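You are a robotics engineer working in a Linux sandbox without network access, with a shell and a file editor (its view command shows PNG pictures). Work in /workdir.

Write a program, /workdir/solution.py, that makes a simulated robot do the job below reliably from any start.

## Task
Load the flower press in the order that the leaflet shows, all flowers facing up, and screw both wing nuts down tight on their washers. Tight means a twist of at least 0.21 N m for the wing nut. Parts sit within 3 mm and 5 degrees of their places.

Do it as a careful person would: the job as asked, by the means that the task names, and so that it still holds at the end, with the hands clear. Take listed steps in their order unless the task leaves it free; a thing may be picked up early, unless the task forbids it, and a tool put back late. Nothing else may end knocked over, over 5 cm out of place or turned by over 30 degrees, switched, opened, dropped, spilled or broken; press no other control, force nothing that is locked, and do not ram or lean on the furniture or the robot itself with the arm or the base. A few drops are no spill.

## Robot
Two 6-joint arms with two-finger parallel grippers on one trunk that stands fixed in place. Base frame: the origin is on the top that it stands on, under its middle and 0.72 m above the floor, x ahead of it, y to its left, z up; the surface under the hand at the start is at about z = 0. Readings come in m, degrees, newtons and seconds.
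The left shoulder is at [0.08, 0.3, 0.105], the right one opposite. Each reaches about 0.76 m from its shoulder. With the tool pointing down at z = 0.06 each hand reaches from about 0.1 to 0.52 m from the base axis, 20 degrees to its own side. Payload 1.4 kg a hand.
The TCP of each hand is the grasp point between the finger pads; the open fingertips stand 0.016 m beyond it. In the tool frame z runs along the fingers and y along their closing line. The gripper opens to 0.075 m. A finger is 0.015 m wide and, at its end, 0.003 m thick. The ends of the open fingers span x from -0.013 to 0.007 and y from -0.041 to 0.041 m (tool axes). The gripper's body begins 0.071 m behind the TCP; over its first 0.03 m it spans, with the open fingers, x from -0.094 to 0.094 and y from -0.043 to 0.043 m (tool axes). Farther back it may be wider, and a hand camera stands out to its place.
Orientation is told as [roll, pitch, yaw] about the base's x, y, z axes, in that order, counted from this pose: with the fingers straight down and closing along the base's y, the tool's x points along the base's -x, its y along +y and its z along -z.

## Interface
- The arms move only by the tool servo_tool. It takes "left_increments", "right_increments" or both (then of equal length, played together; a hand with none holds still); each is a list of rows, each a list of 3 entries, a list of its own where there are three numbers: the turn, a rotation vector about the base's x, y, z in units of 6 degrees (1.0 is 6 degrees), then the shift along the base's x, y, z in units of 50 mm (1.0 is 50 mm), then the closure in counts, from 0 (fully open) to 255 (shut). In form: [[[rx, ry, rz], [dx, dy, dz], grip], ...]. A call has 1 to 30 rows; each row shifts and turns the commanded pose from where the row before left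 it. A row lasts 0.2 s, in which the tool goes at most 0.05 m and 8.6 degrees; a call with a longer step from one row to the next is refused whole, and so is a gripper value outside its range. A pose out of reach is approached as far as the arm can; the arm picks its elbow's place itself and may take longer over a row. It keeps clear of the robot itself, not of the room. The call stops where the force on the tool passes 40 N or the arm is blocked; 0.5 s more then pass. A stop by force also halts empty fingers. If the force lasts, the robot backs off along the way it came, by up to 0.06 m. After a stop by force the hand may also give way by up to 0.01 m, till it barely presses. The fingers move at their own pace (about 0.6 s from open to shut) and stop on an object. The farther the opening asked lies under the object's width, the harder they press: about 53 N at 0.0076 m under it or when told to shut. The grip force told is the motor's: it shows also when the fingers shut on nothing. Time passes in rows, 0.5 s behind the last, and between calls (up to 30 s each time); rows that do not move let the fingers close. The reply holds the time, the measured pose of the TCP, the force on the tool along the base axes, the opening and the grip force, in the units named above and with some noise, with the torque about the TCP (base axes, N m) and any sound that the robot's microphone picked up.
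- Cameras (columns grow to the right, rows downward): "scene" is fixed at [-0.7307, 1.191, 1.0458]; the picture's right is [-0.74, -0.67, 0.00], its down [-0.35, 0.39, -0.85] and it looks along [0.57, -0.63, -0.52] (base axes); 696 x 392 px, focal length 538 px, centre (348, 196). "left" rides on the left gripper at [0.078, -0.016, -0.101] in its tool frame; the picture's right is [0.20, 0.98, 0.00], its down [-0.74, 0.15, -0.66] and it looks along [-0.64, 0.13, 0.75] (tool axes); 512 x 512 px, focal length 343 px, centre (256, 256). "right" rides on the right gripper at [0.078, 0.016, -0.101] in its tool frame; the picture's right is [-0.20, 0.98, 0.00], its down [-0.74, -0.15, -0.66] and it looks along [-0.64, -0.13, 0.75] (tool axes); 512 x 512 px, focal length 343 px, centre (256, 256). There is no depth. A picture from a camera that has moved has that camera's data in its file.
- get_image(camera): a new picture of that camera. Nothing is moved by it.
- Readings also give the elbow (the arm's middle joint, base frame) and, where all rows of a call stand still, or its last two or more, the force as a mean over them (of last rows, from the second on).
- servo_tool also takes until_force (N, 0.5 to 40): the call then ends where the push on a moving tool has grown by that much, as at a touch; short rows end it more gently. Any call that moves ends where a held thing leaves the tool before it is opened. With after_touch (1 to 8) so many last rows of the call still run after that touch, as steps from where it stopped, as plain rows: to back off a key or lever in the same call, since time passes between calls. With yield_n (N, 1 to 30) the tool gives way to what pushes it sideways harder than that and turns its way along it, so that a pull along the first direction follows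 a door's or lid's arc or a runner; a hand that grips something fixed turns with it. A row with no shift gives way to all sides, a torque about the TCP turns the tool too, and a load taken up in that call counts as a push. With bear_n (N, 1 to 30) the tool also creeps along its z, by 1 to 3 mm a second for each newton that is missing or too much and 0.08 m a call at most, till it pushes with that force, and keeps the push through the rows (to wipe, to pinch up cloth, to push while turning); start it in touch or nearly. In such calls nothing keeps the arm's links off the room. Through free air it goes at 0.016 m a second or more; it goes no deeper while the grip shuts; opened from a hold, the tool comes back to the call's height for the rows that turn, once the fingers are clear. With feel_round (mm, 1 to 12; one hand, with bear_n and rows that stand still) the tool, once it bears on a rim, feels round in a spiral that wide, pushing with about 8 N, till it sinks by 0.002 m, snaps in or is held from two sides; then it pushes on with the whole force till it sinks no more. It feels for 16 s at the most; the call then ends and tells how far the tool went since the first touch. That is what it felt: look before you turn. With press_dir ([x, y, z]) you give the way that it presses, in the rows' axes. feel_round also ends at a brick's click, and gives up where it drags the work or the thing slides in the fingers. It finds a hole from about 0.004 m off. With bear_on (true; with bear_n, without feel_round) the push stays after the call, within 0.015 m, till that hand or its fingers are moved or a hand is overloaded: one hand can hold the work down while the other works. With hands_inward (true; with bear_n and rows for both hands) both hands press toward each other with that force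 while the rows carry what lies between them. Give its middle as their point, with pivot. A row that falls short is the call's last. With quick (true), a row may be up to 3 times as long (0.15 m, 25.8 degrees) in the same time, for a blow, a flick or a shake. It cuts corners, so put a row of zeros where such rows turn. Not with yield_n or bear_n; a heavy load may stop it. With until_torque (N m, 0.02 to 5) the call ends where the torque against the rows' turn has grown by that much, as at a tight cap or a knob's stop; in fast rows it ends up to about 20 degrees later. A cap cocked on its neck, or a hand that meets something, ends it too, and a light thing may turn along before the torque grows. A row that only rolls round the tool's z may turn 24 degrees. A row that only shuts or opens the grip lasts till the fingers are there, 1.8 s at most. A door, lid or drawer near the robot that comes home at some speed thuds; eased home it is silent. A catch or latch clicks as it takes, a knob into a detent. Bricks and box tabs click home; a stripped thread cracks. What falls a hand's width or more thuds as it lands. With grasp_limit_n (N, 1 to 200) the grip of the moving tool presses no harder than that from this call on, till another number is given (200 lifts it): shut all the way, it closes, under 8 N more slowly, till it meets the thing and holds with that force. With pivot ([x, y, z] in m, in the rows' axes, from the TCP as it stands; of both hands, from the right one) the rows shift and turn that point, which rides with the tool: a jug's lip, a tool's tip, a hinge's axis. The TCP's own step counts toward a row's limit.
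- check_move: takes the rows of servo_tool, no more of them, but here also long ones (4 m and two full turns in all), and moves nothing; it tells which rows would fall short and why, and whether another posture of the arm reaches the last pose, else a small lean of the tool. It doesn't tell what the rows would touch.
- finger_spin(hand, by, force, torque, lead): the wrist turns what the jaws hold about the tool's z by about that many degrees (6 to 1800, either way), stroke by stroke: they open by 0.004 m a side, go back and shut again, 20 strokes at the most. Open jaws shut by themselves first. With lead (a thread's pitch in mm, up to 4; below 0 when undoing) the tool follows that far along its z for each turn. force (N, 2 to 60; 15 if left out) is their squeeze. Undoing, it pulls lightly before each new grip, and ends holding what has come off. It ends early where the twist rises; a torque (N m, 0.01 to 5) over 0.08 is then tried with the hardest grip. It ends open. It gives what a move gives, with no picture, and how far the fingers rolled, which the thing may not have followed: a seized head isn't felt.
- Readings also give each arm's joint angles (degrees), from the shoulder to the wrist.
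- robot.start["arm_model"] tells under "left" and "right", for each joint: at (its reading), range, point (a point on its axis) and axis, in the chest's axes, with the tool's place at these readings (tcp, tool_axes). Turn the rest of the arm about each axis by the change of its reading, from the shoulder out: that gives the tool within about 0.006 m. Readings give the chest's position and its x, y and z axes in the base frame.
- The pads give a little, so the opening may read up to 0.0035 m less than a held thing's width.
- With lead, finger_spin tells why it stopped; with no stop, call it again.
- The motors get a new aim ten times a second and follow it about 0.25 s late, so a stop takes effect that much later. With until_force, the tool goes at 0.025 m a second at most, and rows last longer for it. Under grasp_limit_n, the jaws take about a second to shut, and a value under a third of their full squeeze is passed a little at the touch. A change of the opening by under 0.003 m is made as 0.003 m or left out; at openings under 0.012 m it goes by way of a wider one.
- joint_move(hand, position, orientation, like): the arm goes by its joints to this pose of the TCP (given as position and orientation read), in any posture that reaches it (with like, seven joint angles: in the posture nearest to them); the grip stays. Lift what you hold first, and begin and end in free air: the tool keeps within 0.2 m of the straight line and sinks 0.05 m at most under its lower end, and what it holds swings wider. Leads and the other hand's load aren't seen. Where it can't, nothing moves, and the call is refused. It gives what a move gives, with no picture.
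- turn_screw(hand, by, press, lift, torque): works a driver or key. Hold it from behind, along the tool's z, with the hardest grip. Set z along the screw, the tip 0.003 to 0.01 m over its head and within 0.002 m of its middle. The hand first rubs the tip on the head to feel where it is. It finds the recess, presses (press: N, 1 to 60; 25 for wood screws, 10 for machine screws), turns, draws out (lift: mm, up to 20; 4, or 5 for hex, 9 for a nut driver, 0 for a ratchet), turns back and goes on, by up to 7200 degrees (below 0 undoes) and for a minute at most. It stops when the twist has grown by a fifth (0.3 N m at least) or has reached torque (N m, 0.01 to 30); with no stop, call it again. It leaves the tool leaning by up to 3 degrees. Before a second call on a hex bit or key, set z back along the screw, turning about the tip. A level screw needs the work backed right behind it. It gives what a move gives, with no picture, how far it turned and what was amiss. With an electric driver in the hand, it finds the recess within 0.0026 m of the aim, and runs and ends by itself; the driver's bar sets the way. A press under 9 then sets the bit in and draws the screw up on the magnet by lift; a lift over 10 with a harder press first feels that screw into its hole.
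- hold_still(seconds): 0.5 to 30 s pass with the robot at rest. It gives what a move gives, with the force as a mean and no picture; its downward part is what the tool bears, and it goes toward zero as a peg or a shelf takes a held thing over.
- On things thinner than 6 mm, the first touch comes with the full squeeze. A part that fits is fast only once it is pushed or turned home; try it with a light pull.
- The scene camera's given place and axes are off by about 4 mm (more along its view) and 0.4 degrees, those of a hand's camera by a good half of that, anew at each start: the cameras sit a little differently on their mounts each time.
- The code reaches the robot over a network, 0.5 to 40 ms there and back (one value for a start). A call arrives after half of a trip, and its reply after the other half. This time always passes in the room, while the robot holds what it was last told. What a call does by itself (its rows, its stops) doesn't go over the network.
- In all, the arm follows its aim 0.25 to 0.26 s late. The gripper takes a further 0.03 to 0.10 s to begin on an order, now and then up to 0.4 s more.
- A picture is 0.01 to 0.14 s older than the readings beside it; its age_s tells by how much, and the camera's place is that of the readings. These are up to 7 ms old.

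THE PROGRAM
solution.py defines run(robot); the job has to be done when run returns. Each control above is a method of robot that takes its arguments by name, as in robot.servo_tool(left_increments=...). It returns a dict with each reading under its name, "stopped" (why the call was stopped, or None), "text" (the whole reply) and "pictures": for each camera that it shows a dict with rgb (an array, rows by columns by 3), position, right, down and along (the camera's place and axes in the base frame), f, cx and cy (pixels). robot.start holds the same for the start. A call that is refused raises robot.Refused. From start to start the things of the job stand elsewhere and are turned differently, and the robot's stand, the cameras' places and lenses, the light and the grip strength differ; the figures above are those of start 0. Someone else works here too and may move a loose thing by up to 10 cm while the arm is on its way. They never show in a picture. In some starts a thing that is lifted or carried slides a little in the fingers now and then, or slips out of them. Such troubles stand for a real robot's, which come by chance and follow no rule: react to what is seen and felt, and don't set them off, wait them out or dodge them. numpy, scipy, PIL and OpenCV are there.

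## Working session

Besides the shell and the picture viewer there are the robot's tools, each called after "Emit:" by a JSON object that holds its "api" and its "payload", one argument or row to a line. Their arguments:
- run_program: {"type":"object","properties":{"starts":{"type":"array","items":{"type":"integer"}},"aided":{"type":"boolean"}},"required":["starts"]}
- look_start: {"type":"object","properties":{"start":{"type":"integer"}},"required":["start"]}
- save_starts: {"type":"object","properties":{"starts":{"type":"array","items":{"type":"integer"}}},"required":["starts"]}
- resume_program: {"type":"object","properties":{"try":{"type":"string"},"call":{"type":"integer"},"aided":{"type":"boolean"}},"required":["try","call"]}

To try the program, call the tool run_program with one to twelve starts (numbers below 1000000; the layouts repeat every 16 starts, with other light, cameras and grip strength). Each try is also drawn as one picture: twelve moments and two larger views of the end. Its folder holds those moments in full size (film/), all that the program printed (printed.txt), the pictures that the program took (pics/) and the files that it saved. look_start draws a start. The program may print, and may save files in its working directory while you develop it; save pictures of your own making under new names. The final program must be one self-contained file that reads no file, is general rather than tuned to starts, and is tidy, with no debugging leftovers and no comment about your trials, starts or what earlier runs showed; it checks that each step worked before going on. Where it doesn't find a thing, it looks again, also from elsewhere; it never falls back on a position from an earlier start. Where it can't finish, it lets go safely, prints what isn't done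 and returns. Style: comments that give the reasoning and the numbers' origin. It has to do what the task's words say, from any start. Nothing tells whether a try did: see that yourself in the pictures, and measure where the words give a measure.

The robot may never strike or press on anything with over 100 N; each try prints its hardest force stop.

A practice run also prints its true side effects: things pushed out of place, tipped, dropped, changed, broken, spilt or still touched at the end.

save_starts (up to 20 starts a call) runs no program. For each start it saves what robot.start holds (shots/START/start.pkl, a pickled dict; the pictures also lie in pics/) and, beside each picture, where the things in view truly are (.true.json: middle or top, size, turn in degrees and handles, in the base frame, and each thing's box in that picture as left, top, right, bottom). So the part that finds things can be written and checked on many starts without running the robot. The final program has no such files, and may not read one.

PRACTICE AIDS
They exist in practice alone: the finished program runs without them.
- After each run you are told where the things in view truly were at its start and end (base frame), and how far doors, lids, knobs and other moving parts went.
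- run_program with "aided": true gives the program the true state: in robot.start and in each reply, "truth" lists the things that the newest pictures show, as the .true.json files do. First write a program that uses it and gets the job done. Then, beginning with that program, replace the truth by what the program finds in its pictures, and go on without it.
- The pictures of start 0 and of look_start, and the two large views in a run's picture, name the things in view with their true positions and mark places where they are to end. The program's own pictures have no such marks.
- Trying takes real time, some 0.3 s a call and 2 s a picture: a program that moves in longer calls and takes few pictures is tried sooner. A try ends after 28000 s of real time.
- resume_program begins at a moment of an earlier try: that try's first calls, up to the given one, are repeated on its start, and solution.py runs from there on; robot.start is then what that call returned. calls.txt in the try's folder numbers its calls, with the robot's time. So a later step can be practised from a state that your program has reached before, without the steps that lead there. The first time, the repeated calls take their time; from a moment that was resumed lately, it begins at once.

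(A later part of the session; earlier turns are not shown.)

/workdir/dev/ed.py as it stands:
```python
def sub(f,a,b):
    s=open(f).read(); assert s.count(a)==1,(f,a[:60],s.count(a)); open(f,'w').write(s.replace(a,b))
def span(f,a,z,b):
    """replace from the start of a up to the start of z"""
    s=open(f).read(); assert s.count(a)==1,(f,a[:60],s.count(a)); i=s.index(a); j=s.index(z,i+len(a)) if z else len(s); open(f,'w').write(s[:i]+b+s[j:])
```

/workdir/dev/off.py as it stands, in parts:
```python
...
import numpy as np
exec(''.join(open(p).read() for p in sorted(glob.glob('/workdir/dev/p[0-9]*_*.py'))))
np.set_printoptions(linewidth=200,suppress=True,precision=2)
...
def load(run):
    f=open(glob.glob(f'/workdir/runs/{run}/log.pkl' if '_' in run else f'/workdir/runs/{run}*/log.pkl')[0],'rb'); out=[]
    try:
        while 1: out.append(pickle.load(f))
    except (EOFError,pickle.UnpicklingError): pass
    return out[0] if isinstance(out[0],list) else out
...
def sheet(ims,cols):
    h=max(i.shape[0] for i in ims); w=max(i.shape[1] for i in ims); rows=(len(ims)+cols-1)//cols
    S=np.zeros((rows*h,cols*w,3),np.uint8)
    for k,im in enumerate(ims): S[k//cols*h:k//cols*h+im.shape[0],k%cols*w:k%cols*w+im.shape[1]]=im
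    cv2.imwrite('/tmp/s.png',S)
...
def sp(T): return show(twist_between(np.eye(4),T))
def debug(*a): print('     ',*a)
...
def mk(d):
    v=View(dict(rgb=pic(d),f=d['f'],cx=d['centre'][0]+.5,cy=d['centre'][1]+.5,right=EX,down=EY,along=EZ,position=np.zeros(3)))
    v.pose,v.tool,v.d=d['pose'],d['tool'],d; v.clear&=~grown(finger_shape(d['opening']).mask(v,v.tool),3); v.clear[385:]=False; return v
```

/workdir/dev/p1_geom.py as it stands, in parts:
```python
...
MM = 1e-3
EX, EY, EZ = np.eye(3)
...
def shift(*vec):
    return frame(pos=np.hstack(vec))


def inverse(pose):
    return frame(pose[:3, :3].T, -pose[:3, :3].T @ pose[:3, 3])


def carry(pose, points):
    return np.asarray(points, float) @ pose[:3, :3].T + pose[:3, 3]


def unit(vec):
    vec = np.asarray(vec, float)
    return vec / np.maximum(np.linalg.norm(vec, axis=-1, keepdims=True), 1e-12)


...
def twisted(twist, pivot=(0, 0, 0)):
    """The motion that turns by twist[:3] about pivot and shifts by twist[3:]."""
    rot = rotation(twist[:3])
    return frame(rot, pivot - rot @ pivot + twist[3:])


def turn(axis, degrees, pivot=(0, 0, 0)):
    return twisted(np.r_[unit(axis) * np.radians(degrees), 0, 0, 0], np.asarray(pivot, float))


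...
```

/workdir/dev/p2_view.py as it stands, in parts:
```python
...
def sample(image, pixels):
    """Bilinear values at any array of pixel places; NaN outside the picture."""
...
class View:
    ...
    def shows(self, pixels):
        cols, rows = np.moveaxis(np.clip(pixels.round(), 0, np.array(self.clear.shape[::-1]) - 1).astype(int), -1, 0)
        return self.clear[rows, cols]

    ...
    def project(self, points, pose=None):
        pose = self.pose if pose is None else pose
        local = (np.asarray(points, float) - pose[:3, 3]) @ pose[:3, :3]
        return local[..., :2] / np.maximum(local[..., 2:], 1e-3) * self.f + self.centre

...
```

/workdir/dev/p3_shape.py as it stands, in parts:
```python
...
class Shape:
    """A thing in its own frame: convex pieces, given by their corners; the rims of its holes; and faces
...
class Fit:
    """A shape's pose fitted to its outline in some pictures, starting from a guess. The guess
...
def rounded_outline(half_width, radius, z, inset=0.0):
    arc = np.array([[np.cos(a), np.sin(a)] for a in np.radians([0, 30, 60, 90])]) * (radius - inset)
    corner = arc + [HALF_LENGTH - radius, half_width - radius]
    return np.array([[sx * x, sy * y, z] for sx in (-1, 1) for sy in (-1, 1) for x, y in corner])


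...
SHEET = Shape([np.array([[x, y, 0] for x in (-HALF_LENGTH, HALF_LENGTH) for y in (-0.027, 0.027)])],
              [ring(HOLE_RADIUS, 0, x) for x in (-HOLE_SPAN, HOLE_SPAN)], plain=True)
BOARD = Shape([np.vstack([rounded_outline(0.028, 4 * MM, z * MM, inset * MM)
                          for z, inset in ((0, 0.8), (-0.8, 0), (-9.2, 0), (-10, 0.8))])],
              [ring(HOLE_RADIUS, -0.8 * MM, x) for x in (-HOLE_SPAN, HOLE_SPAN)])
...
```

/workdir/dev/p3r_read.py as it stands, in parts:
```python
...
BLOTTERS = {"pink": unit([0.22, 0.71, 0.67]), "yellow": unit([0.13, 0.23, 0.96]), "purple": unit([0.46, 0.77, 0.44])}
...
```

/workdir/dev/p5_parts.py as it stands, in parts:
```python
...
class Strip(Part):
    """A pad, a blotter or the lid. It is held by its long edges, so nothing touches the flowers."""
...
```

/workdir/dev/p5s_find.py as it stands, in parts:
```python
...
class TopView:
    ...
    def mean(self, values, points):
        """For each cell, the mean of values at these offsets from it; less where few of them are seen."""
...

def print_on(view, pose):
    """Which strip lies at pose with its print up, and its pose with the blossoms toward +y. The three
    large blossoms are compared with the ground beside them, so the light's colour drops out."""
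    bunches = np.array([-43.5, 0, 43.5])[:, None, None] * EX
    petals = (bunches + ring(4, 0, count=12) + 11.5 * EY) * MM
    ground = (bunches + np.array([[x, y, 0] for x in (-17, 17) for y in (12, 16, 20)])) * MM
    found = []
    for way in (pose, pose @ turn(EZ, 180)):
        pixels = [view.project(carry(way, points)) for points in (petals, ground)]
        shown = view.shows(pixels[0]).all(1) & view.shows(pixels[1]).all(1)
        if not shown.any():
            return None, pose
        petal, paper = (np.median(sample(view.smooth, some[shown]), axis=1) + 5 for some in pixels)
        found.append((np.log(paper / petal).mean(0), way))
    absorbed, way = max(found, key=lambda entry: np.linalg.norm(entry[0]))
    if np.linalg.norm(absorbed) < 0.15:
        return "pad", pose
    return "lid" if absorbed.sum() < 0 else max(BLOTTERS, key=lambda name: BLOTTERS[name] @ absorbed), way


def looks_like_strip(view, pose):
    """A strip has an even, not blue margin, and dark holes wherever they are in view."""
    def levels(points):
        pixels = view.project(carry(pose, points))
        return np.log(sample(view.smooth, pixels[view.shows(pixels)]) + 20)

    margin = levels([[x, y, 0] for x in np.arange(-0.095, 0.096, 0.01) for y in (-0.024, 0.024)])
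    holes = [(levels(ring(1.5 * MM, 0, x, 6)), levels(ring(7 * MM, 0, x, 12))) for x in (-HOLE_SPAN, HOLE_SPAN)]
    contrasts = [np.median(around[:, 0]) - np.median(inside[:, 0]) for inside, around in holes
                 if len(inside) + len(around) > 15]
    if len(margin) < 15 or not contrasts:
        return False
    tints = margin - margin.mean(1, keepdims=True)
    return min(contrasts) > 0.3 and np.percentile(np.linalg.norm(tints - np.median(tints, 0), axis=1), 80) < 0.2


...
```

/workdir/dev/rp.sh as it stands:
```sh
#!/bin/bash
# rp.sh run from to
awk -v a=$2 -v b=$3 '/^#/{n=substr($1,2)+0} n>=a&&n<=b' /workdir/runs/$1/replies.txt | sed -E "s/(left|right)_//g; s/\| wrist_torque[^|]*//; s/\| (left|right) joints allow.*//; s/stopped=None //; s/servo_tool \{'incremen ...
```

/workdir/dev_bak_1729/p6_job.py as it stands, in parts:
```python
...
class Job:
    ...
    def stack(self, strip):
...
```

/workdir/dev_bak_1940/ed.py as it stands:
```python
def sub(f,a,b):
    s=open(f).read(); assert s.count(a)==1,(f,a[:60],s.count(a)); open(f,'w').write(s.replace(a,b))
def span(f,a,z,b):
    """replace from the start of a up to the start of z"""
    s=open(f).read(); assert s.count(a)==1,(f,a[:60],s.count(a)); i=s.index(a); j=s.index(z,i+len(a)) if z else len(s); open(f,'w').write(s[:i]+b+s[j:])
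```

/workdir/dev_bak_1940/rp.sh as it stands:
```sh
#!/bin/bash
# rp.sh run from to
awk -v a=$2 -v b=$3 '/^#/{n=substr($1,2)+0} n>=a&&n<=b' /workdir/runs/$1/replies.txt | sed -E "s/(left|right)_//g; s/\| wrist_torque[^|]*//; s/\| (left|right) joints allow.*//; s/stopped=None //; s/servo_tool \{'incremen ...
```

```bash
cd /workdir/dev; cat > /tmp/e.py <<'E'
import sys; sys.path.insert(0,'/workdir/dev')
from ed import *
span('p5s_find.py','def print_on(view, pose):','def looks_like_strip','''# The print on the blotters and the lid, in cells of 2 mm: three bunches, each of a large blossom and two small ones.
PRINTED = np.stack(np.broadcast_arrays(np.arange(-68, 69, 2)[:, None], np.arange(-22, 23, 2), 0), -1) * MM
BLOSSOMS = np.any([np.linalg.norm(PRINTED / MM - [bunch + x, y, 0], axis=-1) < radius for bunch in (-44.5, 0, 44.5)
                   for x, y, radius in ((0, 11.5, 8.3), (-12.7, 0, 6), (12.7, 0, 6))], 0)


def print_on(view, pose):
    """Which strip lies at pose, and its pose with the blossoms toward +y; no name if too little of it shows.
    Only fine detail is compared with the print, so the light's colour and the hand's soft shadows drop out."""
    pixels = view.project(carry(pose, PRINTED))
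    shown = view.shows(pixels).astype(np.float32)
    if shown.mean() < 0.25:
        return None, pose

    def detail(values):
        total, weight = (cv2.GaussianBlur(layer, (0, 0), 3, borderType=cv2.BORDER_CONSTANT)
                         for layer in (values * shown, shown))
        return ((values - total / (weight + 1e-6)) * shown).ravel()

    levels = np.log(np.nan_to_num(sample(view.smooth, pixels)) + 5)
    seen = np.array([detail(levels[..., channel]) for channel in range(3)])
    found = [(-seen @ unit(detail(BLOSSOMS[::way, ::way])) / np.linalg.norm(seen), way) for way in (1, -1)]
    absorbed, way = max(found, key=lambda entry: np.linalg.norm(entry[0]))
    if np.linalg.norm(absorbed) < 0.28:   # this correlation stays under 0.2 on a pad, and is 0.4 to 0.8 on a print
        return "pad", pose
    name = "lid" if absorbed.sum() < 0 else max(BLOTTERS, key=lambda name: BLOTTERS[name] @ absorbed)
    return name, pose @ turn(EZ, 90 - 90 * way)


''')
E
python3 /tmp/e.py; cat > /tmp/a.py <<'E'
exec(open('/workdir/dev/off.py').read())
import re,os
def T(a): return twisted(np.r_[np.radians(a[:3]),np.array(a[3:])*1e-3])
S=pickle.load(open('/tmp/set.pkl','rb'))
bad=0
for o in S:
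    if o['kind']!='placed':
        n,p=print_on(mk(o['d']),o['pose'])
        if n!=o['true']: print('WRONG',o['run'],o['k'],o['kind'],o['true'],n)
P=[o for o in S if o['kind']=='placed']
out=[]
for run in sorted({o['run'] for o in P}):
    top=.018; ent=False; prev='base'
    for l in open(f'/workdir/runs/{run}/debug.txt'):
        m=re.match(r'\[(\d+) #\d+\] (\w+) (.*)',l)
        if not m: continue
        if m[2]=='entered': ent=True
        if m[2]=='DONE' and 'laying' in l: prev=m[3].split()[2]; top+=Strip(prev).thickness; ent=False
        if m[2]=='placed':
            o=[o for o in P if o['run']==run and o['k']==int(m[1])][0]; o.update(top=top,on=ent,prev=prev); out.append(o)
pickle.dump(out,open('/tmp/placed.pkl','wb'))
for o in out:
    v=mk(o['d']); s=Strip(o['said']); r=[]
    for h in (s.thickness,0):
        seat=shift(0,0,o['top']+h)@o['press']
        f=Fit(s.shape,seat,[v],[0.1,0.1,1,MM,MM,.2*MM],(4,2.5,1.5)); r.append((round(f.support,2),sp(inverse(seat)@f.pose)[2:5].round(1).tolist(),print_on(v,f.pose)[0]))
    print(o['run'][-3:],o['k'],o['said'],'on',o['prev'],'ON' if o['on'] else 'off',*r)
E
python3 /tmp/a.py | sed 's/np.float64//g'
```

```text
WRONG 026_start108 12 note pad None
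WRONG 026_start108 12 note pad None
WRONG 026_start108 12 note pad None
WRONG 026_start108 12 note pad None
WRONG 026_start108 12 note pad None
WRONG 026_start108 12 note pad None
WRONG 026_start108 12 note pad None
WRONG 026_start109 5 note pink None
WRONG 026_start109 5 note yellow None
WRONG 026_start109 5 note yellow None
WRONG 026_start109 5 note lid None
WRONG 026_start109 5 note pink None
WRONG 026_start109 5 note pink None
WRONG 026_start109 5 note yellow None
WRONG 026_start109 5 note yellow None
WRONG 026_start109 5 note pink None
WRONG 026_start109 11 note pad None
WRONG 026_start109 11 note pad None
WRONG 026_start109 11 note pad None
WRONG 026_start109 11 note pad None
WRONG 026_start109 11 note pad None
WRONG 026_start109 11 note pad None
WRONG 026_start109 11 note pad None
WRONG 026_start109 11 note pad None
WRONG 026_start110 5 note pink None
WRONG 026_start110 5 note yellow None
WRONG 026_start110 5 note yellow None
WRONG 026_start110 5 note pink None
WRONG 026_start110 5 note lid None
WRONG 026_start110 5 note pink None
WRONG 026_start110 5 note yellow None
WRONG 026_start110 5 note yellow None
WRONG 026_start110 5 note pink None
WRONG 026_start110 13 note pad None
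WRONG 026_start110 13 note pad None
WRONG 026_start110 13 note pad None
WRONG 026_start110 13 note pad None
WRONG 026_start98 6 note pink None
WRONG 026_start98 6 note yellow None
WRONG 026_start98 6 note pink None
WRONG 026_start98 6 note yellow None
WRONG 026_start98 6 note yellow None
WRONG 026_start98 6 note pink None
WRONG 026_start98 14 note pad None
WRONG 026_start98 14 note pad None
WRONG 026_start98 14 note pad None
WRONG 026_start98 14 note pad None
WRONG 027_start108 12 note pad None
WRONG 027_start108 12 note pad None
WRONG 027_start108 12 note pad None
WRONG 027_start108 12 note pad None
WRONG 027_start108 12 note pad None
WRONG 027_start108 12 note pad None
WRONG 027_start108 12 note pad None
WRONG 027_start109 6 note pink None
WRONG 027_start109 6 note yellow None
WRONG 027_start109 6 note pink None
WRONG 027_start109 6 note yellow None
WRONG 027_start109 6 note yellow None
WRONG 027_start109 6 note pink None
WRONG 027_start109 12 note pad None
WRONG 027_start109 12 note pad None
WRONG 027_start109 12 note pad None
WRONG 027_start109 12 note pad None
WRONG 027_start109 12 note pad None
WRONG 027_start109 12 note pad None
WRONG 027_start109 12 note pad None
WRONG 027_start109 12 note pad None
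WRONG 027_start110 5 note pink None
WRONG 027_start110 5 note yellow None
WRONG 027_start110 5 note yellow None
WRONG 027_start110 5 note pink None
WRONG 027_start110 5 note lid None
WRONG 027_start110 5 note pink None
WRONG 027_start110 5 note yellow None
WRONG 027_start110 5 note yellow None
WRONG 027_start110 5 note pink None
WRONG 027_start110 11 note pad None
WRONG 027_start110 11 note pad None
WRONG 027_start110 11 note pad None
WRONG 027_start110 11 note pad None
WRONG 027_start110 11 note pad None
WRONG 027_start110 11 note pad None
WRONG 027_start110 11 note pad None
WRONG 027_start98 6 note pink None
WRONG 027_start98 6 note yellow None
WRONG 027_start98 6 note pink None
WRONG 027_start98 6 note yellow None
WRONG 027_start98 6 note yellow None
WRONG 027_start98 6 note pink None
WRONG 027_start98 14 note pad None
WRONG 027_start98 14 note pad None
WRONG 027_start98 14 note pad None
WRONG 027_start98 14 note pad None
WRONG 031_start114 7 note lid pad
WRONG 031_start119 7 note lid pad
109 27 pad on base ON ((0.36), [0.2, -0.1, -0.5], 'pad') ((0.35), [0.2, 0.9, 0.5], 'pad')
109 29 pad on base ON ((0.34), [0.1, -0.1, -0.5], 'pad') ((0.36), [0.2, 0.9, 0.5], 'pad')
109 31 pad on base ON ((0.35), [0.1, -0.1, -0.5], 'pad') ((0.36), [0.1, 0.9, 0.5], 'pad')
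109 33 pad on base ON ((0.35), [0.0, -0.1, -0.4], 'pad') ((0.36), [0.1, 0.9, 0.6], 'pad')
109 35 pad on base ON ((0.34), [0.1, -0.1, -0.4], 'pad') ((0.35), [0.2, 0.9, 0.5], 'pad')
109 37 pad on base ON ((0.34), [0.1, -0.1, -0.5], 'pad') ((0.36), [0.1, 0.9, 0.5], 'pad')
108 21 pad on base ON ((0.49), [-0.1, 0.9, -0.8], 'pad') ((0.17), [-0.5, 0.7, -0.4], 'pad')
108 26 pink on pad ON ((0.71), [-0.1, 0.5, -1.1], 'pink') ((0.54), [-0.1, 1.0, -1.0], 'pink')
108 31 pad on pink ON ((0.61), [-0.4, 0.3, 0.3], 'pad') ((0.31), [-0.4, 1.2, -0.0], 'pad')
108 36 yellow on pad ON ((0.66), [0.2, 0.2, 0.3], 'yellow') ((0.47), [0.3, 0.7, 0.4], 'yellow')
108 41 pad on yellow ON ((0.61), [-0.2, 0.8, -0.6], 'pad') ((0.2), [-0.7, -0.1, -0.2], 'pad')
108 46 purple on pad ON ((0.61), [0.0, 0.6, -0.4], 'purple') ((0.46), [0.0, 1.0, -0.3], 'purple')
108 51 pad on purple ON ((0.57), [0.4, 0.2, -0.5], 'pad') ((0.3), [0.4, 1.2, -0.8], 'pad')
108 56 lid on pad ON ((0.48), [-0.1, 0.5, -0.5], 'lid') ((0.26), [0.0, -0.2, -0.4], 'pad')
109 19 pad on base ON ((0.64), [-0.4, -0.6, 0.9], 'pad') ((0.29), [-0.4, 0.4, 0.6], 'pad')
109 25 pink on pad ON ((0.69), [0.3, 0.4, -0.0], 'pink') ((0.45), [0.2, 0.9, -0.1], 'pink')
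109 31 pad on pink ON ((0.6), [0.0, -1.8, -1.9], 'pad') ((0.28), [-0.2, -0.8, -2.0], 'pad')
109 35 yellow on pad off ((0.53), [-0.0, -1.9, -1.1], 'pad') ((0.6), [-0.0, -1.4, -1.0], 'pad')
109 39 yellow on pad off ((0.53), [-0.0, -1.9, -1.1], 'pad') ((0.59), [-0.0, -1.4, -1.1], 'pad')
109 51 yellow on pad ON ((0.64), [-0.1, -1.4, -0.8], 'yellow') ((0.43), [-0.0, -0.8, -0.8], 'yellow')
109 54 pad on yellow off ((0.3), [0.0, -0.3, -0.5], 'pad') ((0.64), [-0.0, -1.3, -0.8], 'yellow')
109 60 pad on yellow ON ((0.61), [0.2, -0.8, -0.8], 'pad') ((0.27), [0.1, 0.3, -0.7], 'pad')
109 62 purple on pad off ((0.49), [0.2, -0.8, -0.9], 'pad') ((0.61), [0.1, -0.4, -0.8], 'pad')
109 93 purple on pad off ((0.5), [0.2, -0.9, -0.9], 'pad') ((0.63), [0.2, -0.4, -0.8], 'pad')
109 124 purple on pad off ((0.49), [0.2, -0.8, -0.9], 'pad') ((0.62), [0.1, -0.4, -0.8], 'pad')
109 155 purple on pad off ((0.49), [0.2, -0.8, -0.9], 'pad') ((0.63), [0.2, -0.4, -0.8], 'pad')
109 186 purple on pad off ((0.49), [0.2, -0.8, -1.0], 'pad') ((0.61), [0.2, -0.4, -0.8], 'pad')
109 217 purple on pad off ((0.49), [0.2, -0.8, -0.9], 'pad') ((0.61), [0.2, -0.4, -0.8], 'pad')
110 23 pad on base ON ((0.64), [0.2, -1.2, -0.0], 'pad') ((0.24), [0.1, -0.0, -0.0], 'pad')
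110 28 pink on pad ON ((0.67), [-0.6, -0.9, 0.6], 'pink') ((0.47), [-0.6, -0.4, 0.6], 'pink')
110 33 pad on pink ON ((0.68), [-0.1, -0.8, 0.1], 'pad') ((0.29), [-0.3, 0.1, 0.1], 'pad')
110 43 yellow on pad ON ((0.66), [-0.0, -0.6, 0.1], 'yellow') ((0.43), [-0.0, -0.1, 0.1], 'yellow')
110 48 pad on yellow ON ((0.64), [-0.0, 0.5, -1.2], 'pad') ((0.25), [-0.1, -0.3, -0.1], 'pad')
110 53 purple on pad ON ((0.7), [-0.0, -0.9, 0.0], 'purple') ((0.47), [0.0, -0.3, 0.2], 'purple')
110 58 pad on purple ON ((0.52), [-0.0, -0.2, -0.5], 'pad') ((0.31), [-0.0, 0.9, -0.8], 'pad')
110 67 lid on pad ON ((0.51), [-0.2, 0.6, -0.1], 'lid') ((0.3), [-0.1, 0.1, -0.1], 'pad')
t98 21 pad on base ON ((0.63), [0.2, -1.7, 0.6], 'pad') ((0.29), [-0.1, -0.4, 0.3], 'pad')
t98 22 pink on pad off ((0.54), [0.3, -1.8, 0.0], 'pad') ((0.62), [0.3, -1.3, 0.1], 'pad')
t98 23 pink on pad off ((0.56), [0.2, -1.8, 0.0], 'pad') ((0.65), [0.2, -1.4, 0.1], 'pad')
t98 24 pink on pad off ((0.53), [0.3, -1.8, 0.0], 'pad') ((0.62), [0.3, -1.4, 0.1], 'pad')
t98 29 pink on pad ON ((0.65), [-0.0, -0.7, -0.1], 'pink') ((0.45), [-0.1, 0.1, -0.1], 'pink')
t98 34 pad on pink ON ((0.51), [0.2, -1.0, -0.9], 'pad') ((0.28), [0.5, 0.2, -0.2], 'pad')
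t98 39 yellow on pad off ((0.5), [0.0, -1.6, -0.4], 'pad') ((0.51), [0.0, -1.1, -0.1], 'pad')
t98 48 yellow on pad ON ((0.54), [0.1, -1.5, -0.9], 'yellow') ((0.37), [0.2, -1.0, -0.9], 'yellow')
t98 53 pad on yellow ON ((0.54), [0.1, -1.5, -0.8], 'pad') ((0.26), [0.4, -0.3, -0.1], 'pad')
t98 58 purple on pad ON ((0.55), [-0.2, -1.3, -0.1], 'purple') ((0.41), [-0.1, -0.7, 0.1], 'purple')
t98 65 pad on purple off ((0.3), [-0.1, 0.0, -0.7], 'pad') ((0.55), [-0.1, -1.3, -1.1], 'purple')
t98 76 pad on purple ON ((0.51), [-0.1, -0.5, -1.0], 'pad') ((0.28), [0.2, 0.6, -0.4], 'pad')
t98 97 lid on pad ON ((0.47), [-0.2, -0.1, 0.6], 'lid') ((0.24), [0.3, 0.5, 0.1], 'pad')
112 18 pad on base off ((0.45), [0.0, -0.3, -0.2], 'pad') ((0.28), [0.2, 0.6, 0.1], 'pad')
112 29 pad on base off ((0.47), [-0.0, -0.4, -0.1], 'pad') ((0.32), [0.2, 0.7, 0.0], 'pad')
112 65 pad on base ON ((0.61), [0.1, -0.1, 0.9], 'pad') ((0.21), [-0.1, 1.1, 1.0], 'pad')
112 71 pink on pad ON ((0.69), [0.0, -0.9, -0.0], 'pink') ((0.45), [-0.0, -0.1, -0.1], 'pink')
112 78 pad on pink ON ((0.61), [0.1, -0.4, 0.1], 'pad') ((0.28), [-0.1, 0.8, -0.1], 'pad')
112 91 pad on pink ON ((0.62), [0.1, -0.5, 0.0], 'pad') ((0.27), [-0.1, 0.4, 0.1], 'pad')
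112 122 pad on pink ON ((0.64), [0.2, -0.5, 0.1], 'pad') ((0.26), [-0.1, 0.7, 0.1], 'pad')
112 153 pad on pink ON ((0.61), [0.2, -0.4, 0.1], 'pad') ((0.25), [-0.3, 0.9, 0.4], 'pad')
112 184 pad on pink ON ((0.62), [0.1, -0.5, 0.0], 'pad') ((0.27), [-0.2, 0.7, 0.0], 'pad')
112 215 pad on pink ON ((0.62), [0.1, -0.5, 0.0], 'pad') ((0.25), [-0.1, 0.8, 0.1], 'pad')
113 22 pad on base ON ((0.64), [-0.1, -0.7, 1.3], 'pad') ((0.28), [0.3, 0.4, 1.9], 'pad')
113 29 pink on pad ON ((0.75), [-0.1, 0.5, -1.1], 'pink') ((0.56), [-0.1, 1.0, -1.0], 'pink')
113 35 pad on pink ON ((0.6), [0.1, -0.8, -0.1], 'pad') ((0.32), [0.0, 0.2, -0.5], 'pad')
113 51 yellow on pad ON ((0.66), [0.0, -0.9, -1.4], 'yellow') ((0.45), [0.1, -0.3, -1.3], 'yellow')
113 58 pad on yellow ON ((0.64), [-0.0, -0.4, -1.1], 'pad') ((0.29), [-0.0, 0.7, -1.1], 'pad')
113 64 purple on pad ON ((0.61), [-0.0, -0.0, -0.1], 'purple') ((0.48), [0.0, 0.5, -0.1], 'purple')
113 86 purple on pad ON ((0.62), [-0.0, -0.1, -0.1], 'purple') ((0.5), [-0.0, 0.5, -0.1], 'purple')
113 93 purple on pad ON ((0.62), [-0.0, -0.1, -0.1], 'purple') ((0.48), [-0.0, 0.5, -0.2], 'purple')
113 124 purple on pad ON ((0.63), [-0.0, -0.0, -0.1], 'purple') ((0.5), [-0.0, 0.5, -0.2], 'purple')
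113 129 purple on pad ON ((0.64), [-0.0, -0.1, -0.1], 'purple') ((0.51), [-0.0, 0.5, -0.1], 'purple')
113 160 purple on pad ON ((0.62), [-0.0, -0.0, -0.1], 'purple') ((0.48), [0.0, 0.5, -0.1], 'purple')
114 22 pad on base ON ((0.68), [0.1, -1.2, 0.3], 'pad') ((0.25), [-0.1, -0.2, 0.5], 'pad')
114 28 pink on pad ON ((0.7), [-0.1, -1.0, 0.5], 'pink') ((0.54), [-0.1, -0.4, 0.6], 'pink')
114 35 pad on pink ON ((0.7), [0.1, -0.6, -0.4], 'pad') ((0.39), [0.1, 0.4, -0.7], 'pad')
114 47 yellow on pad ON ((0.64), [-0.0, 0.8, 0.6], 'yellow') ((0.47), [0.0, 1.3, 0.7], 'yellow')
114 53 pad on yellow ON ((0.66), [0.1, -0.9, -1.1], 'pad') ((0.3), [0.2, 0.2, -0.6], 'pad')
114 59 purple on pad ON ((0.58), [0.2, -0.8, -0.7], 'purple') ((0.48), [0.2, -0.3, -0.7], 'purple')
114 81 purple on pad ON ((0.61), [0.2, -0.9, -0.7], 'purple') ((0.49), [0.2, -0.3, -0.7], 'purple')
114 82 purple on pad ON ((0.6), [0.2, -0.9, -0.7], 'purple') ((0.48), [0.2, -0.3, -0.7], 'purple')
114 85 purple on pad ON ((0.59), [0.2, -0.8, -0.7], 'purple') ((0.5), [0.2, -0.3, -0.7], 'purple')
114 90 purple on pad ON ((0.6), [0.2, -0.9, -0.7], 'purple') ((0.48), [0.2, -0.3, -0.7], 'purple')
114 124 purple on pad ON ((0.61), [0.2, -0.8, -0.7], 'purple') ((0.5), [0.2, -0.3, -0.7], 'purple')
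115 18 pad on base off ((0.44), [0.1, -0.5, 0.1], 'pad') ((0.3), [0.4, 0.5, 0.4], 'pad')
115 29 pad on base off ((0.45), [0.1, -0.5, -0.0], 'pad') ((0.34), [-0.0, 0.4, 0.7], 'pad')
115 61 pad on base off ((0.46), [0.1, -0.5, 0.0], 'pad') ((0.34), [-0.0, 0.3, 0.8], 'pad')
115 93 pad on base off ((0.45), [0.1, -0.6, 0.0], 'pad') ((0.34), [0.2, 0.4, 0.0], 'pad')
115 125 pad on base off ((0.44), [0.2, -0.5, 0.1], 'pad') ((0.3), [0.2, 0.7, 0.1], 'pad')
115 151 pad on base off ((0.44), [0.1, -0.4, 0.0], 'pad') ((0.33), [-0.1, 0.4, 0.7], 'pad')
116 22 pad on base ON ((0.65), [0.2, -1.3, 0.2], 'pad') ((0.34), [0.2, -0.4, -0.2], 'pad')
116 31 pink on pad ON ((0.68), [-0.2, -0.3, -0.6], 'pink') ((0.45), [-0.2, 0.2, -0.6], 'pink')
116 38 pad on pink ON ((0.57), [0.1, -0.4, -1.2], 'pad') ((0.3), [0.1, 0.7, -0.1], 'pad')
116 48 yellow on pad ON ((0.48), [-0.1, 0.5, 1.7], 'yellow') ((0.35), [-0.1, 0.8, 1.4], 'yellow')
116 61 yellow on pad ON ((0.48), [-0.1, 0.5, 1.7], 'yellow') ((0.36), [-0.1, 0.8, 1.4], 'yellow')
116 74 yellow on pad ON ((0.51), [-0.0, 0.4, 1.7], 'yellow') ((0.35), [-0.1, 0.9, 1.5], 'yellow')
116 80 pad on yellow ON ((0.58), [-0.0, -0.8, -1.3], 'pad') ((0.27), [-0.3, 0.2, -1.2], 'pad')
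116 89 purple on pad ON ((0.71), [-0.6, -0.2, -0.5], 'purple') ((0.44), [-0.6, 0.4, -0.5], 'purple')
116 95 pad on purple ON ((0.53), [-0.2, -1.1, -0.3], 'pad') ((0.31), [-0.5, -0.0, -0.6], 'pad')
116 99 lid on pad off ((0.34), [-0.1, -1.3, 0.6], 'pad') ((0.43), [-0.1, -0.1, -1.2], 'pad')
116 106 lid on pad ON ((0.5), [0.0, 0.3, -0.3], 'lid') ((0.22), [0.1, 0.2, -1.1], 'pad')
117 18 pad on base off ((0.45), [-0.1, -0.5, -0.3], 'pad') ((0.34), [-0.4, 0.3, 0.5], 'pad')
117 29 pad on base off ((0.46), [-0.2, -0.6, -0.3], 'pad') ((0.35), [-0.3, 0.4, 0.5], 'pad')
117 61 pad on base off ((0.47), [-0.1, -0.6, -0.4], 'pad') ((0.35), [-0.4, 0.3, 0.4], 'pad')
117 97 pad on base ON ((0.59), [-0.2, -1.5, -0.1], 'pad') ((0.29), [-0.2, -0.6, -0.5], 'pad')
117 103 pink on pad ON ((0.63), [0.0, -0.0, -0.9], 'pink') ((0.42), [-0.1, 0.6, -0.9], 'pink')
117 105 pad on pink off ((0.36), [0.1, -1.2, -0.8], 'pink') ((0.63), [0.0, -0.3, -1.1], 'pink')
117 137 pad on pink off ((0.39), [0.0, -1.3, -0.8], 'pink') ((0.64), [-0.0, -0.3, -1.0], 'pink')
117 172 pad on pink off ((0.41), [0.0, -1.4, -0.8], 'pink') ((0.64), [-0.0, -0.4, -1.1], 'pink')
117 208 pad on pink ON ((0.6), [0.1, -1.2, 0.1], 'pad') ((0.28), [0.1, -0.2, -0.2], 'pad')
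117 218 yellow on pad ON ((0.6), [0.1, -1.0, -1.2], 'yellow') ((0.36), [0.0, -0.3, -1.2], 'yellow')
117 250 pad on yellow off ((0.27), [-0.1, -0.6, -0.6], 'yellow') ((0.6), [-0.1, -1.4, -0.8], 'yellow')
117 282 pad on yellow off ((0.26), [-0.1, -0.4, -0.6], 'yellow') ((0.6), [-0.1, -1.3, -0.8], 'yellow')
117 314 pad on yellow off ((0.28), [-0.1, -1.3, -0.6], 'yellow') ((0.6), [-0.1, -1.4, -0.8], 'yellow')
117 346 pad on yellow off ((0.26), [-0.1, 0.2, -0.6], 'pad') ((0.6), [-0.1, -1.3, -0.8], 'yellow')
117 378 pad on yellow off ((0.26), [-0.1, -0.4, -0.6], 'yellow') ((0.6), [-0.1, -1.3, -0.8], 'yellow')
117 410 pad on yellow off ((0.27), [-0.1, -1.0, -0.6], 'yellow') ((0.59), [-0.1, -1.3, -0.8], 'yellow')
118 20 pad on base off ((0.22), [0.4, 0.4, 0.2], 'pad') ((0.21), [0.4, 0.1, -0.1], 'pad')
118 31 pad on base off ((0.18), [0.3, -0.1, 0.2], 'pad') ((0.21), [0.3, -0.6, -0.1], 'pad')
119 23 pad on base ON ((0.52), [0.0, -1.5, -1.3], 'pad') ((0.31), [0.4, -0.4, -0.3], 'pad')
119 29 pad on base ON ((0.29), [0.3, 1.4, 0.1], 'pad') ((0.08), [-0.7, -0.6, -0.4], 'pad')
119 35 pad on base ON ((0.29), [-0.3, 0.6, -1.2], 'pad') ((0.28), [-0.3, 1.6, -1.4], 'pad')
119 43 pad on base ON ((0.34), [0.2, 1.5, -0.5], 'pad') ((0.26), [0.2, 0.3, -0.7], 'pad')
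119 58 pad on base ON ((0.31), [0.3, 1.3, -0.6], 'pad') ((0.27), [0.2, -0.7, -0.8], 'pad')
119 64 pad on base ON ((0.31), [0.3, 1.4, -0.6], 'pad') ((0.24), [0.3, 0.4, -0.9], 'pad')
```

```bash
cd /workdir/dev; cat > /tmp/a.py <<'E'
exec(open('/workdir/dev/off.py').read())
P=pickle.load(open('/tmp/placed.pkl','rb'))
TOPF=Shape([rounded_outline(0.028,4*MM,-.8*MM)])
ims=[]
for o in P:
    if o['prev']!='base' or o['run'][-3:] in('118',) or o['run'].startswith('026') or (o['run'][-3:]=='119' and o['k']>23): continue
    v=mk(o['d']); r=[]
    for s,h in ((SHEET,.004),(BOARD,0),(TOPF,0)):
        seat=shift(0,0,o['top']+h)@o['press']
        f=Fit(s,seat,[v],[0.1,0.1,1,MM,MM,.2*MM],(4,2.5,1.5)); r.append(float(round(f.support,2)))
    g=np.stack(np.broadcast_arrays(np.arange(-70,20,1)[:,None],np.arange(-22,22.1,.5),0),-1)*MM
    L=np.log(sample(v.smooth,v.project(carry(shift(0,0,.02)@o['press'],g)))+5)[...,1]
    L=cv2.blur(L,(1,21)); d=L-cv2.GaussianBlur(L,(0,0),3)
    print(o['run'][-3:],o['k'],o['on'],r,round(float(np.median(np.abs(d)))*1000,1))
    if o['k']==18: ims.append(v.rgb.astype(np.uint8)[:385,130:400,::-1])
sheet([cv2.resize(i,None,fx=1.5,fy=1.5) for i in ims],3)
E
python3 /tmp/a.py
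```

```text
108 21 True [0.49, 0.48, 0.56] 1.3
109 19 True [0.64, 0.33, 0.38] 0.8
110 23 True [0.64, 0.54, 0.57] 1.3
t98 21 True [0.63, 0.38, 0.32] 1.2
112 18 False [0.45, 0.49, 0.6] 15.7
112 29 False [0.47, 0.52, 0.63] 15.5
112 65 True [0.61, 0.29, 0.32] 2.5
113 22 True [0.64, 0.33, 0.39] 1.1
114 22 True [0.68, 0.48, 0.39] 1.7
115 18 False [0.44, 0.47, 0.6] 11.7
115 29 False [0.45, 0.45, 0.58] 11.7
115 61 False [0.46, 0.47, 0.59] 11.5
115 93 False [0.45, 0.49, 0.6] 11.8
115 125 False [0.44, 0.47, 0.57] 11.1
115 151 False [0.44, 0.47, 0.59] 12.0
116 22 True [0.65, 0.54, 0.58] 1.1
117 18 False [0.45, 0.46, 0.58] 13.4
117 29 False [0.46, 0.44, 0.58] 13.2
117 61 False [0.47, 0.44, 0.54] 13.4
117 97 True [0.59, 0.54, 0.59] 2.2
119 23 True [0.52, 0.48, 0.55] 1.6
```

View /tmp/s.png

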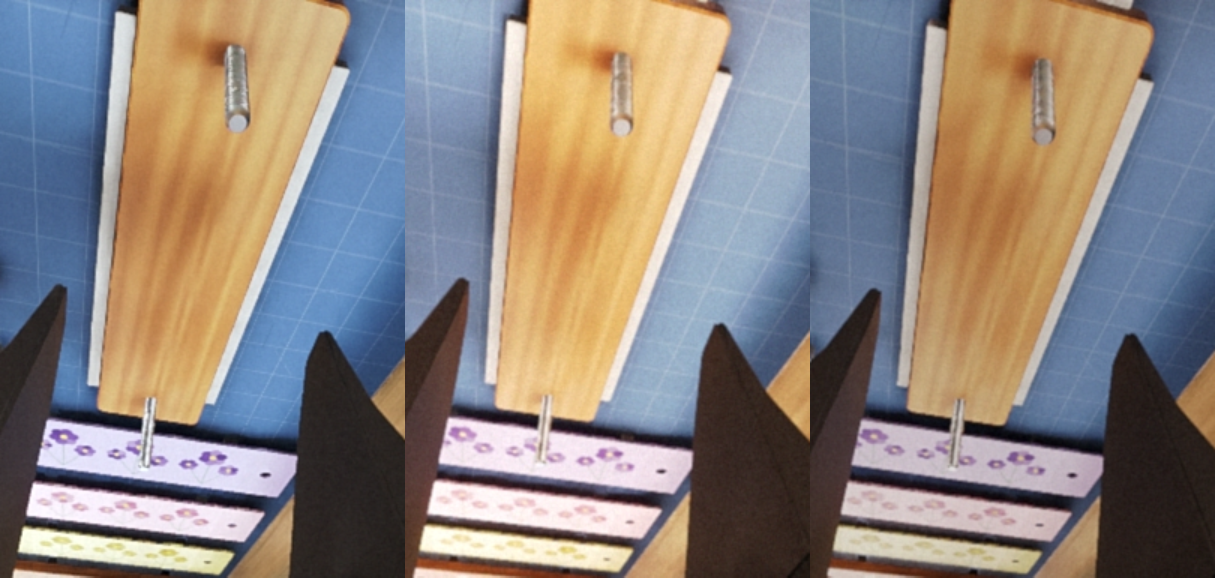

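```bash
cd /workdir/dev; ./rp.sh 031_start116 243 247 520; echo; ./rp.sh 031_start116 296 299 520; echo; ./rp.sh 031_start115 596 598 520; grep -n -B3 "cannot follow" ../runs/031_start116/debug.txt | cut -c1-160
```

```text
#243 ([-1.43, -2.64, -1.26, 7.01, 444.12, 3.3], 14, 0)} t: 298.3 | p: [0.2447, 0.0408, 0.1286] | o: [0.1, -10.1, 58.3] | force: [-2.6, -5.9, -1.9] | w: 0.0747 | ff: 0.1 | j: [61.4, 26.8, 0.0, 69.7, 73.5, 90.4, 3.1] 
#244 get_image {'camera': 'right'} 
#245 check_move {'increments': ([0.47, 2.41, -59.31, -136.92, -433.11, -1.65], 3, 0)} every row is in reach
#246 ([0.17, 2.18, -58.79, -55.08, -433.2, -2.89], 12, 0)} t: 304.8 | p: [0.1878, -0.3939, 0.1241] | o: [0.7, -6.7, -2.1] | force: [-1.9, 2.6, -3.9] | w: 0.0747 | ff: 0.1 | j: [-32.5, -21.8, 0.0, 121.5, 75.0, 86.0, -30.3] 
#247 ([0.55, -0.41, 0.11, -81.9, 2.04, 0.65], 5, 0)} t: 306.1 | p: [0.1115, -0.3949, 0.1248] | o: [0.9, -7.8, -2.0] | force: [2.3, -1.0, 2.5] | w: 0.0747 | ff: 0.1 | j: [-53.5, -34.9, 0.0, 127.8, 82.9, 83.4, -51.3] | right hand out of reach, approached as far as the arm can: row 4 (row 4: the arm would meet the robot's body; short by 0.004 m and 0.0 degrees) 

#296 get_image {'camera': 'right'} 
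#297 check_move {'increments': ([0.43, 2.36, -59.36, -137.09, -432.77, -1.02], 3, 0)} every row is in reach
#298 ([0.21, 2.15, -58.84, -55.35, -432.93, -2.26], 12, 0)} t: 383.4 | p: [0.186, -0.3938, 0.1239] | o: [0.6, -6.8, -2.0] | force: [-1.5, 2.3, -3.0] | w: 0.0747 | ff: 0.0 | j: [-32.7, -22.4, 0.0, 121.9, 74.9, 86.0, -30.5] 
#299 ([0.6, -0.4, 0.12, -81.69, 2.08, 0.73], 5, 0)} t: 384.8 | p: [0.113, -0.394, 0.1242] | o: [0.9, -7.4, -1.8] | force: [3.2, -1.6, 2.7] | w: 0.0747 | ff: 0.1 | j: [-52.3, -34.7, 0.0, 127.8, 82.8, 83.7, -50.4] | right hand out of reach, approached as far as the arm can: row 4 (row 4: the arm would meet the robot's body; short by 0.004 m and 0.0 degrees) 

#596 check_move {'increments': ([-2.53, -7.1, 46.14, -136.7, 72.91, -4.71], 3, 0)} every row is in reach
#597 ([-3.41, -8.02, 46.93, -44.77, 71.93, -6.38], 8, 0)} t: 846.2 | p: [0.192, -0.4032, 0.1246] | o: [-0.5, -8.8, -0.4] | force: [2.8, -2.3, 1.7] | w: 0.075 | ff: 0.1 | j: [-34.1, -22.2, 0.0, 121.5, 73.1, 85.5, -33.4] 
#598 ([1.1, 0.76, -0.14, -92.49, 3.59, 1.07], 5, 0)} t: 847.6 | p: [0.1034, -0.4011, 0.1255] | o: [0.2, -8.0, -0.9] | force: [1.7, -0.5, 2.1] | w: 0.075 | ff: 0.1 | j: [-58.0, -35.3, 0.0, 127.7, 83.4, 83.2, -56.8] | right hand out of reach, approached as far as the arm can: row 4 (row 4: the arm would meet the robot's body; short by 0.004 m and 0.0 degrees) 
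106-[57 #232] note purple [   0.09   -0.07    0.06   -0.21 -145.2    17.06] 0.75 222 1 False
107-[58 #237] note purple [   0.11   -0.1     0.06   -0.25 -145.25   17.09] 0.83 397 1 False
108-[59 #241] note lid [   0.02   -0.07   -0.02   -0.21 -390.23   25.06] 0.77 567 1 False
109:[60 #247] RECOVER the right arm cannot follow its path
--
120-[70 #284] note purple [   0.09   -0.09    0.12   -0.29 -145.15   17.06] 0.76 226 1 False
121-[71 #289] note purple [   0.1    -0.09    0.04   -0.22 -145.28   17.1 ] 0.83 402 1 False
122-[72 #293] note lid [   0.02   -0.08   -0.07   -0.25 -390.33   25.08] 0.77 561 1 False
123:[73 #299] RECOVER the right arm cannot follow its path
```

```bash
cd /workdir/dev; awk '/checkpoint lid/{f=1} f' ../runs/031_start116/debug.txt | grep -v -E " look | note | on bolt | stroke " | cut -c1-190 | head -90
```

```text
[106 #439] checkpoint lid 439
[107 #444] grip left washer True 0 -90 [-85.13 -24.69  30.41] 35
[108 #448] hover washer [  0.19  -0.02  -0.   -85.22 -24.66  17.59] 0.6 [ 0.3   0.02  0.   -0.09  0.03 -0.02] [ 0.17  0.16 -0.06 -0.08  0.35 -0.32] [0.2 0.4 2.9]
[109 #450] down washer [  0.13  -0.01  -0.   -85.08 -24.51  17.59] 0.54 [-0.07  0.01  0.    0.15  0.15  0.01] [ 0.12  0.05 -0.07 -0.42  0.49  0.13] [0.1 0.5 3.2]
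[109 #451] closed 0.0166 50.6 [ 2.  -5.7  5.6]
[110 #452] gripped [-0.04 -0.02  0.   -0.9   0.07  0.01] 0.55 [127.23 127.25  -0.44  -0.48   0.04  12.43]
[111 #456] track [ 0.77 -0.75 -0.02 -0.08 84.3  69.49] slip [ 0.58 -0.97 -0.    0.2   0.16  0.11] 0.54 0.53
[112 #460] track [ 1.23 -0.17  0.14 -0.12 83.31 57.92] slip [ 1.28 -0.12 -0.08 -0.18  0.21  0.43] 0.56 0.58
[112 #460] entered [ 0.05 -0.33] [-3.07]
[113 #465] washer [ 0.13  0.09  0.   -0.65  0.26 -0.5 ] 0.67
[113 #465] press [ -0.    -0.   -90.06  -0.21   0.37   0.  ] 0.55 [array([-0.08,  0.  ]), array([0.03, 0.  ])]
[113 #465] DONE putting a washer on 570.3
[113 #467] grip right washer True 0 90 [-85.07 -74.77  30.4 ] 29
[114 #470] hover washer [ -0.01  -0.03  -0.   -85.19 -75.03  17.6 ] 0.64 [ 0.06 -0.   -0.   -0.12 -0.26 -0.01] [-0.39  0.19  0.37 -0.23 -1.71  1.04] [-0.3 -1.2  3.2]
[115 #472] down washer [  0.18  -0.01  -0.   -85.17 -75.04  17.6 ] 0.63 [ 0.19  0.01  0.    0.02 -0.02  0.01] [-0.28  0.26  0.02 -0.56 -0.29 -0.2 ] [ 0.6 -0.7  3.1]
[115 #473] closed 0.0166 50.8 [ 0.6 -0.1  3.4]
[116 #474] gripped [ 0.06 -0.01 -0.   -1.04 -0.1   0.  ] 0.66 [-126.81  127.04    0.01   -0.63    0.1    12.48]
[117 #478] track [  0.27   0.28   0.43   0.09 -83.6   68.93] slip [ 0.7  -0.04  0.    0.12  0.    0.03] 0.75 0.74
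[118 #482] track [  0.65   0.34   0.24  -0.18 -82.64  58.4 ] slip [ 0.49  0.38 -0.   -0.12 -0.05 -0.05] 0.68 0.67
[118 #482] entered [ 0.18 -0.  ] [-2.19]
[119 #487] washer [-0.12  0.07 -0.   -0.43 -0.59 -0.62] 0.75
[119 #487] press [ -0.    -0.   -90.1   -0.32   0.55   0.  ] 0.65 [array([-0.06,  0.18]), array([-0.16,  0.18])]
[119 #487] DONE putting a washer on 595.4
[119 #487] checkpoint washers 487
[119 #487] start right 141
[123 #503] study 2 [(147, np.float64(0.51)), (147, np.float64(0.52)), (147, np.float64(0.52))] [-121.73    7.41   14.41] -102
[123 #503] studied 147 0 0.46867692089287183
[123 #504] grip right wing nut False 0 78 [-124.38    8.     22.3 ] 24
[123 #505] move to [146.45 -15.56  -4.99 -85.    35.    21.88]
[124 #509] hover wing nut [  98.03 -121.43  -35.82 -121.72    7.04   14.93] 0.51 [ 0.09 -0.39 -0.09  0.01 -0.36  0.06] [-0.58  0.16 -0.19  0.5  -0.57 -0.87] [2.8 8.8 0.3]
[125 #511] down wing nut [  98.   -121.87  -35.56 -121.78    6.96   14.98] 0.52 [-0.07 -0.33 -0.23 -0.06 -0.09  0.04] [ 0.07 -0.05  0.07 -0.49 -0.5   0.81] [-1.7 -7.2  0.7]
[125 #513] closed 0.0137 51.1 [-2.1 -5.   2.2]
[127 #528] study 2 [(132, np.float64(0.28)), (99, np.float64(0.64))] [-83.87  41.82  13.2 ] -10
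[127 #528] studied 99 -11 -0.30594275351275396
[127 #529] grip left wing nut False 0 -10 [-84.9   36.98  23.12] 40
[127 #530] move to [  97.93  -27.32  -38.7   -85.   -105.     13.9 ]
[128 #533] hover wing nut [ 99.16  -0.54 -16.7  -83.88  41.92  12.93] 0.66 [-0.21  0.21  0.41 -0.    0.11  0.03] [ 0.14  0.25  0.19 -0.04 -0.33  0.14] [ 0.6 -0.8  1.9]
[129 #538] down wing nut [ 98.95  -0.31 -17.45 -83.68  41.92  12.92] 0.63 [-0.12  0.65 -0.26  0.19 -0.01 -0.01] [-0.09  0.15  0.16  1.43 -0.43  0.13] [1.  2.6 0.4]
[129 #540] closed 0.0115 51.2 [ 1.4 -1.   2.8]
[131 #554] study 2 [(117, np.float64(0.72)), (118, np.float64(0.72)), (118, np.float64(0.72))] [ -87.07 -106.37   15.  ] -41
[131 #554] studied 118 0 0.13685393401755008
[131 #555] grip right wing nut True 40 49 [ -97.72 -118.81   21.49] 22
[131 #556] upright at 25 -195 [ -0.39 -36.8 ]
[132 #559] hover wing nut [ 113.2   -39.97  -24.42  -87.49 -106.6    15.11] 0.63 [ 0.33  0.23  1.4  -0.41 -0.22 -0.03] [-0.22  0.28  0.34 -1.23 -2.77  0.07] [2.3 1.6 1. ]
[133 #563] down wing nut [ 113.41  -40.7   -24.4   -87.32 -106.34   15.03] 0.62 [ 0.21 -0.42 -0.48  0.16  0.26 -0.08] [-0.18  0.12  0.18 -1.2  -0.29 -0.71] [-3.5 -3.9 -1.3]
[133 #565] closed 0.0314 51.1 [0.4 3.3 4.7]
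[134 #566] gripped [-0.07  2.04 -0.73  0.91 -0.29 -0.42] 0.57 [-77.89  78.86 -65.79  -7.08   0.3   15.55]
[136 #582] study 2 [(9, np.float64(0.3)), (1, np.float64(0.51))] [ -2.81 -34.38  49.23] 73
[136 #582] studied 0 0 0.7664604432173829
[136 #583] grip right wing nut True 0 -17 [ -2.81 -34.38  71.  ] 16
[137 #585] hover wing nut [ -0.59  -0.35  73.73  -3.6  -34.39  50.02] 0.54 [-0.25 -0.59  0.28 -0.8  -0.    0.02] [-0.93 -0.28  0.44  0.06 -2.89 -1.4 ] [5.4 5.8 1. ]
[138 #588] down wing nut [ -0.16   0.68  73.49  -3.77 -34.39  50.09] 0.57 [-0.25  1.01 -0.25 -0.17 -0.    0.08] [ 0.12  0.05 -0.17 -0.27  0.23  0.68] [-5.1 -6.7 -1.5]
[138 #589] closed 0.0314 51.4 [-4.5 -5.6  1. ]
[139 #590] gripped [ 0.16  0.14  0.16 -0.06 -0.1   0.03] 0.52 [127.33 126.83   0.8   -0.42   0.19  21.64]
[140 #593] track [  -0.01    1.19  140.95    0.01 -160.16   72.42] slip [ 1.23 -0.03 -0.36 -0.12 -0.03 -0.3 ] 0.62 0.6
[141 #595] press [ -0.    -0.   -90.13  -0.53   0.34   0.  ] 0.61 [array([-0.25, -0.21])]
[141 #601] on tip 0.4 [ 1.09 -0.78 57.42] [ 1.6  3.9 13.4]
[141 #602] turned [-1.36  1.19 57.29] [ 5.1 -1.4  9.8] [ 0.27 -0.16  0.07]
[153 #715]   twist 11 -0.06 3.6 0.0155 [1.4  0.97 0.85]
[153 #717]   twist 7 0.06 6.0 0.0163 [1.87 0.19 0.79]
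[153 #719]   twist 3 0.2 7.5 0.0163 [ 1.7  -0.22  0.96]
[153 #721]   twist -1 0.22 8.6 0.0166 [ 2.02 -0.19  1.01]
[153 #723]   twist -5 0.26 9.6 0.0166 [1.75 0.27 0.82]
[153 #725]   twist -9 0.29 11.3 0.017 [ 1.85 -0.28  1.02]
[153 #727]   twist -13 0.3 11.4 0.017 [ 1.93 -0.54  1.12]
[153 #729]   twist -17 0.32 14.2 0.0178 [ 1.99 -0.35  0.86]
[153 #731]   twist -21 0.38 16.1 0.0181 [ 2.22 -0.46  0.81]
[153 #732] DONE screwing a wing nut on 993.2
[153 #732] checkpoint nut 732
[153 #732] start left 78
[156 #745] study 2 [(120, np.float64(0.59)), (118, np.float64(0.59)), (121, np.float64(0.59))] [-127.74   96.12    8.99] -67
[156 #745] studied 118 -1 0.2868154233004704
[156 #746] grip left wing nut False 0 -67 [-131.8    94.42   22.3 ] 39
[156 #747] move to [  61.12 -121.25  -72.83  -85.     35.     16.27]
[157 #751] hover wing nut [ 102.92  -67.08  -40.51 -127.98   96.48    9.27] 0.54 [-0.35 -0.06  0.51 -0.24  0.37 -0.  ] [ 0.21 -0.01 -0.37  0.45  0.36 -1.32] [ 3.3 -3.7  0.9]
[158 #753] down wing nut [ 102.56  -67.49  -40.37 -128.     96.45    9.24] 0.6 [-0.33 -0.1  -0.29 -0.02 -0.03 -0.03] [ 0.11  0.02 -0.16 -0.89  0.38 -0.06] [ 0.8 -0.6  2.6]
[158 #755] closed 0.0074 50.8 [ 1.7 -1.6  6.7]
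[160 #769] study 2 [(118, np.float64(0.67)), (118, np.float64(0.66)), (120, np.float64(0.66))] [-87.98  37.15  14.97] -127
[160 #769] studied 118 1 0.3151740111936377
[160 #770] grip left wing nut True 40 -37 [-101.12   47.01   22.1 ] 20
[160 #771] upright at 25 -165 [-0.44 37.69]
[161 #774] hover wing nut [  61.45 -120.4   -71.94  -88.62   37.49   15.16] 0.59 [ 0.92 -1.39  0.83 -0.63  0.34 -0.12] [ 0.18  0.26  0.15 -1.6   0.85 -1.07] [ 2.3 -3.3  2. ]
[162 #778] down wing nut [  61.98 -119.87  -72.35  -88.46   37.43   15.  ] 0.63 [ 0.49  0.04  0.38  0.16 -0.06 -0.16] [-0.09  0.19  0.16  0.16 -0.43  0.2 ] [ 1.2 -0.1 -4. ]
[162 #780] closed 0.0314 50.9 [1.4 3.2 2.1]
[163 #781] gripped [-0.1   1.71 -0.86  0.47 -0.36 -0.65] 0.63 [-78.06  78.5  -65.1   -8.16   0.03  16.56]
[165 #798] study 2 [(1, np.float64(0.51))] [-2.66 36.98 49.69] 104
[165 #798] studied 0 0 0.3094994879315749
[165 #799] grip left wing nut True 0 14 [-2.66 36.98 71.  ] 28
[166 #801] hover wing nut [ -0.86  -0.35 102.55  -3.    37.03  49.99] 0.57 [-0.22 -0.78 -1.4  -0.34  0.04 -0.01] [ 1.15 -0.35 -0.23  1.49  2.75  0.6 ] [ 0.4 -0.9 -0.8]
[167 #804] down wing nut [  0.     1.04 102.97  -3.06  36.91  50.02] 0.56 [-0.47  1.35  0.42 -0.06 -0.12  0.03] [-0.11  0.32 -0.11 -0.73 -0.35  0.74] [-3.2  3.4  0.7]
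```

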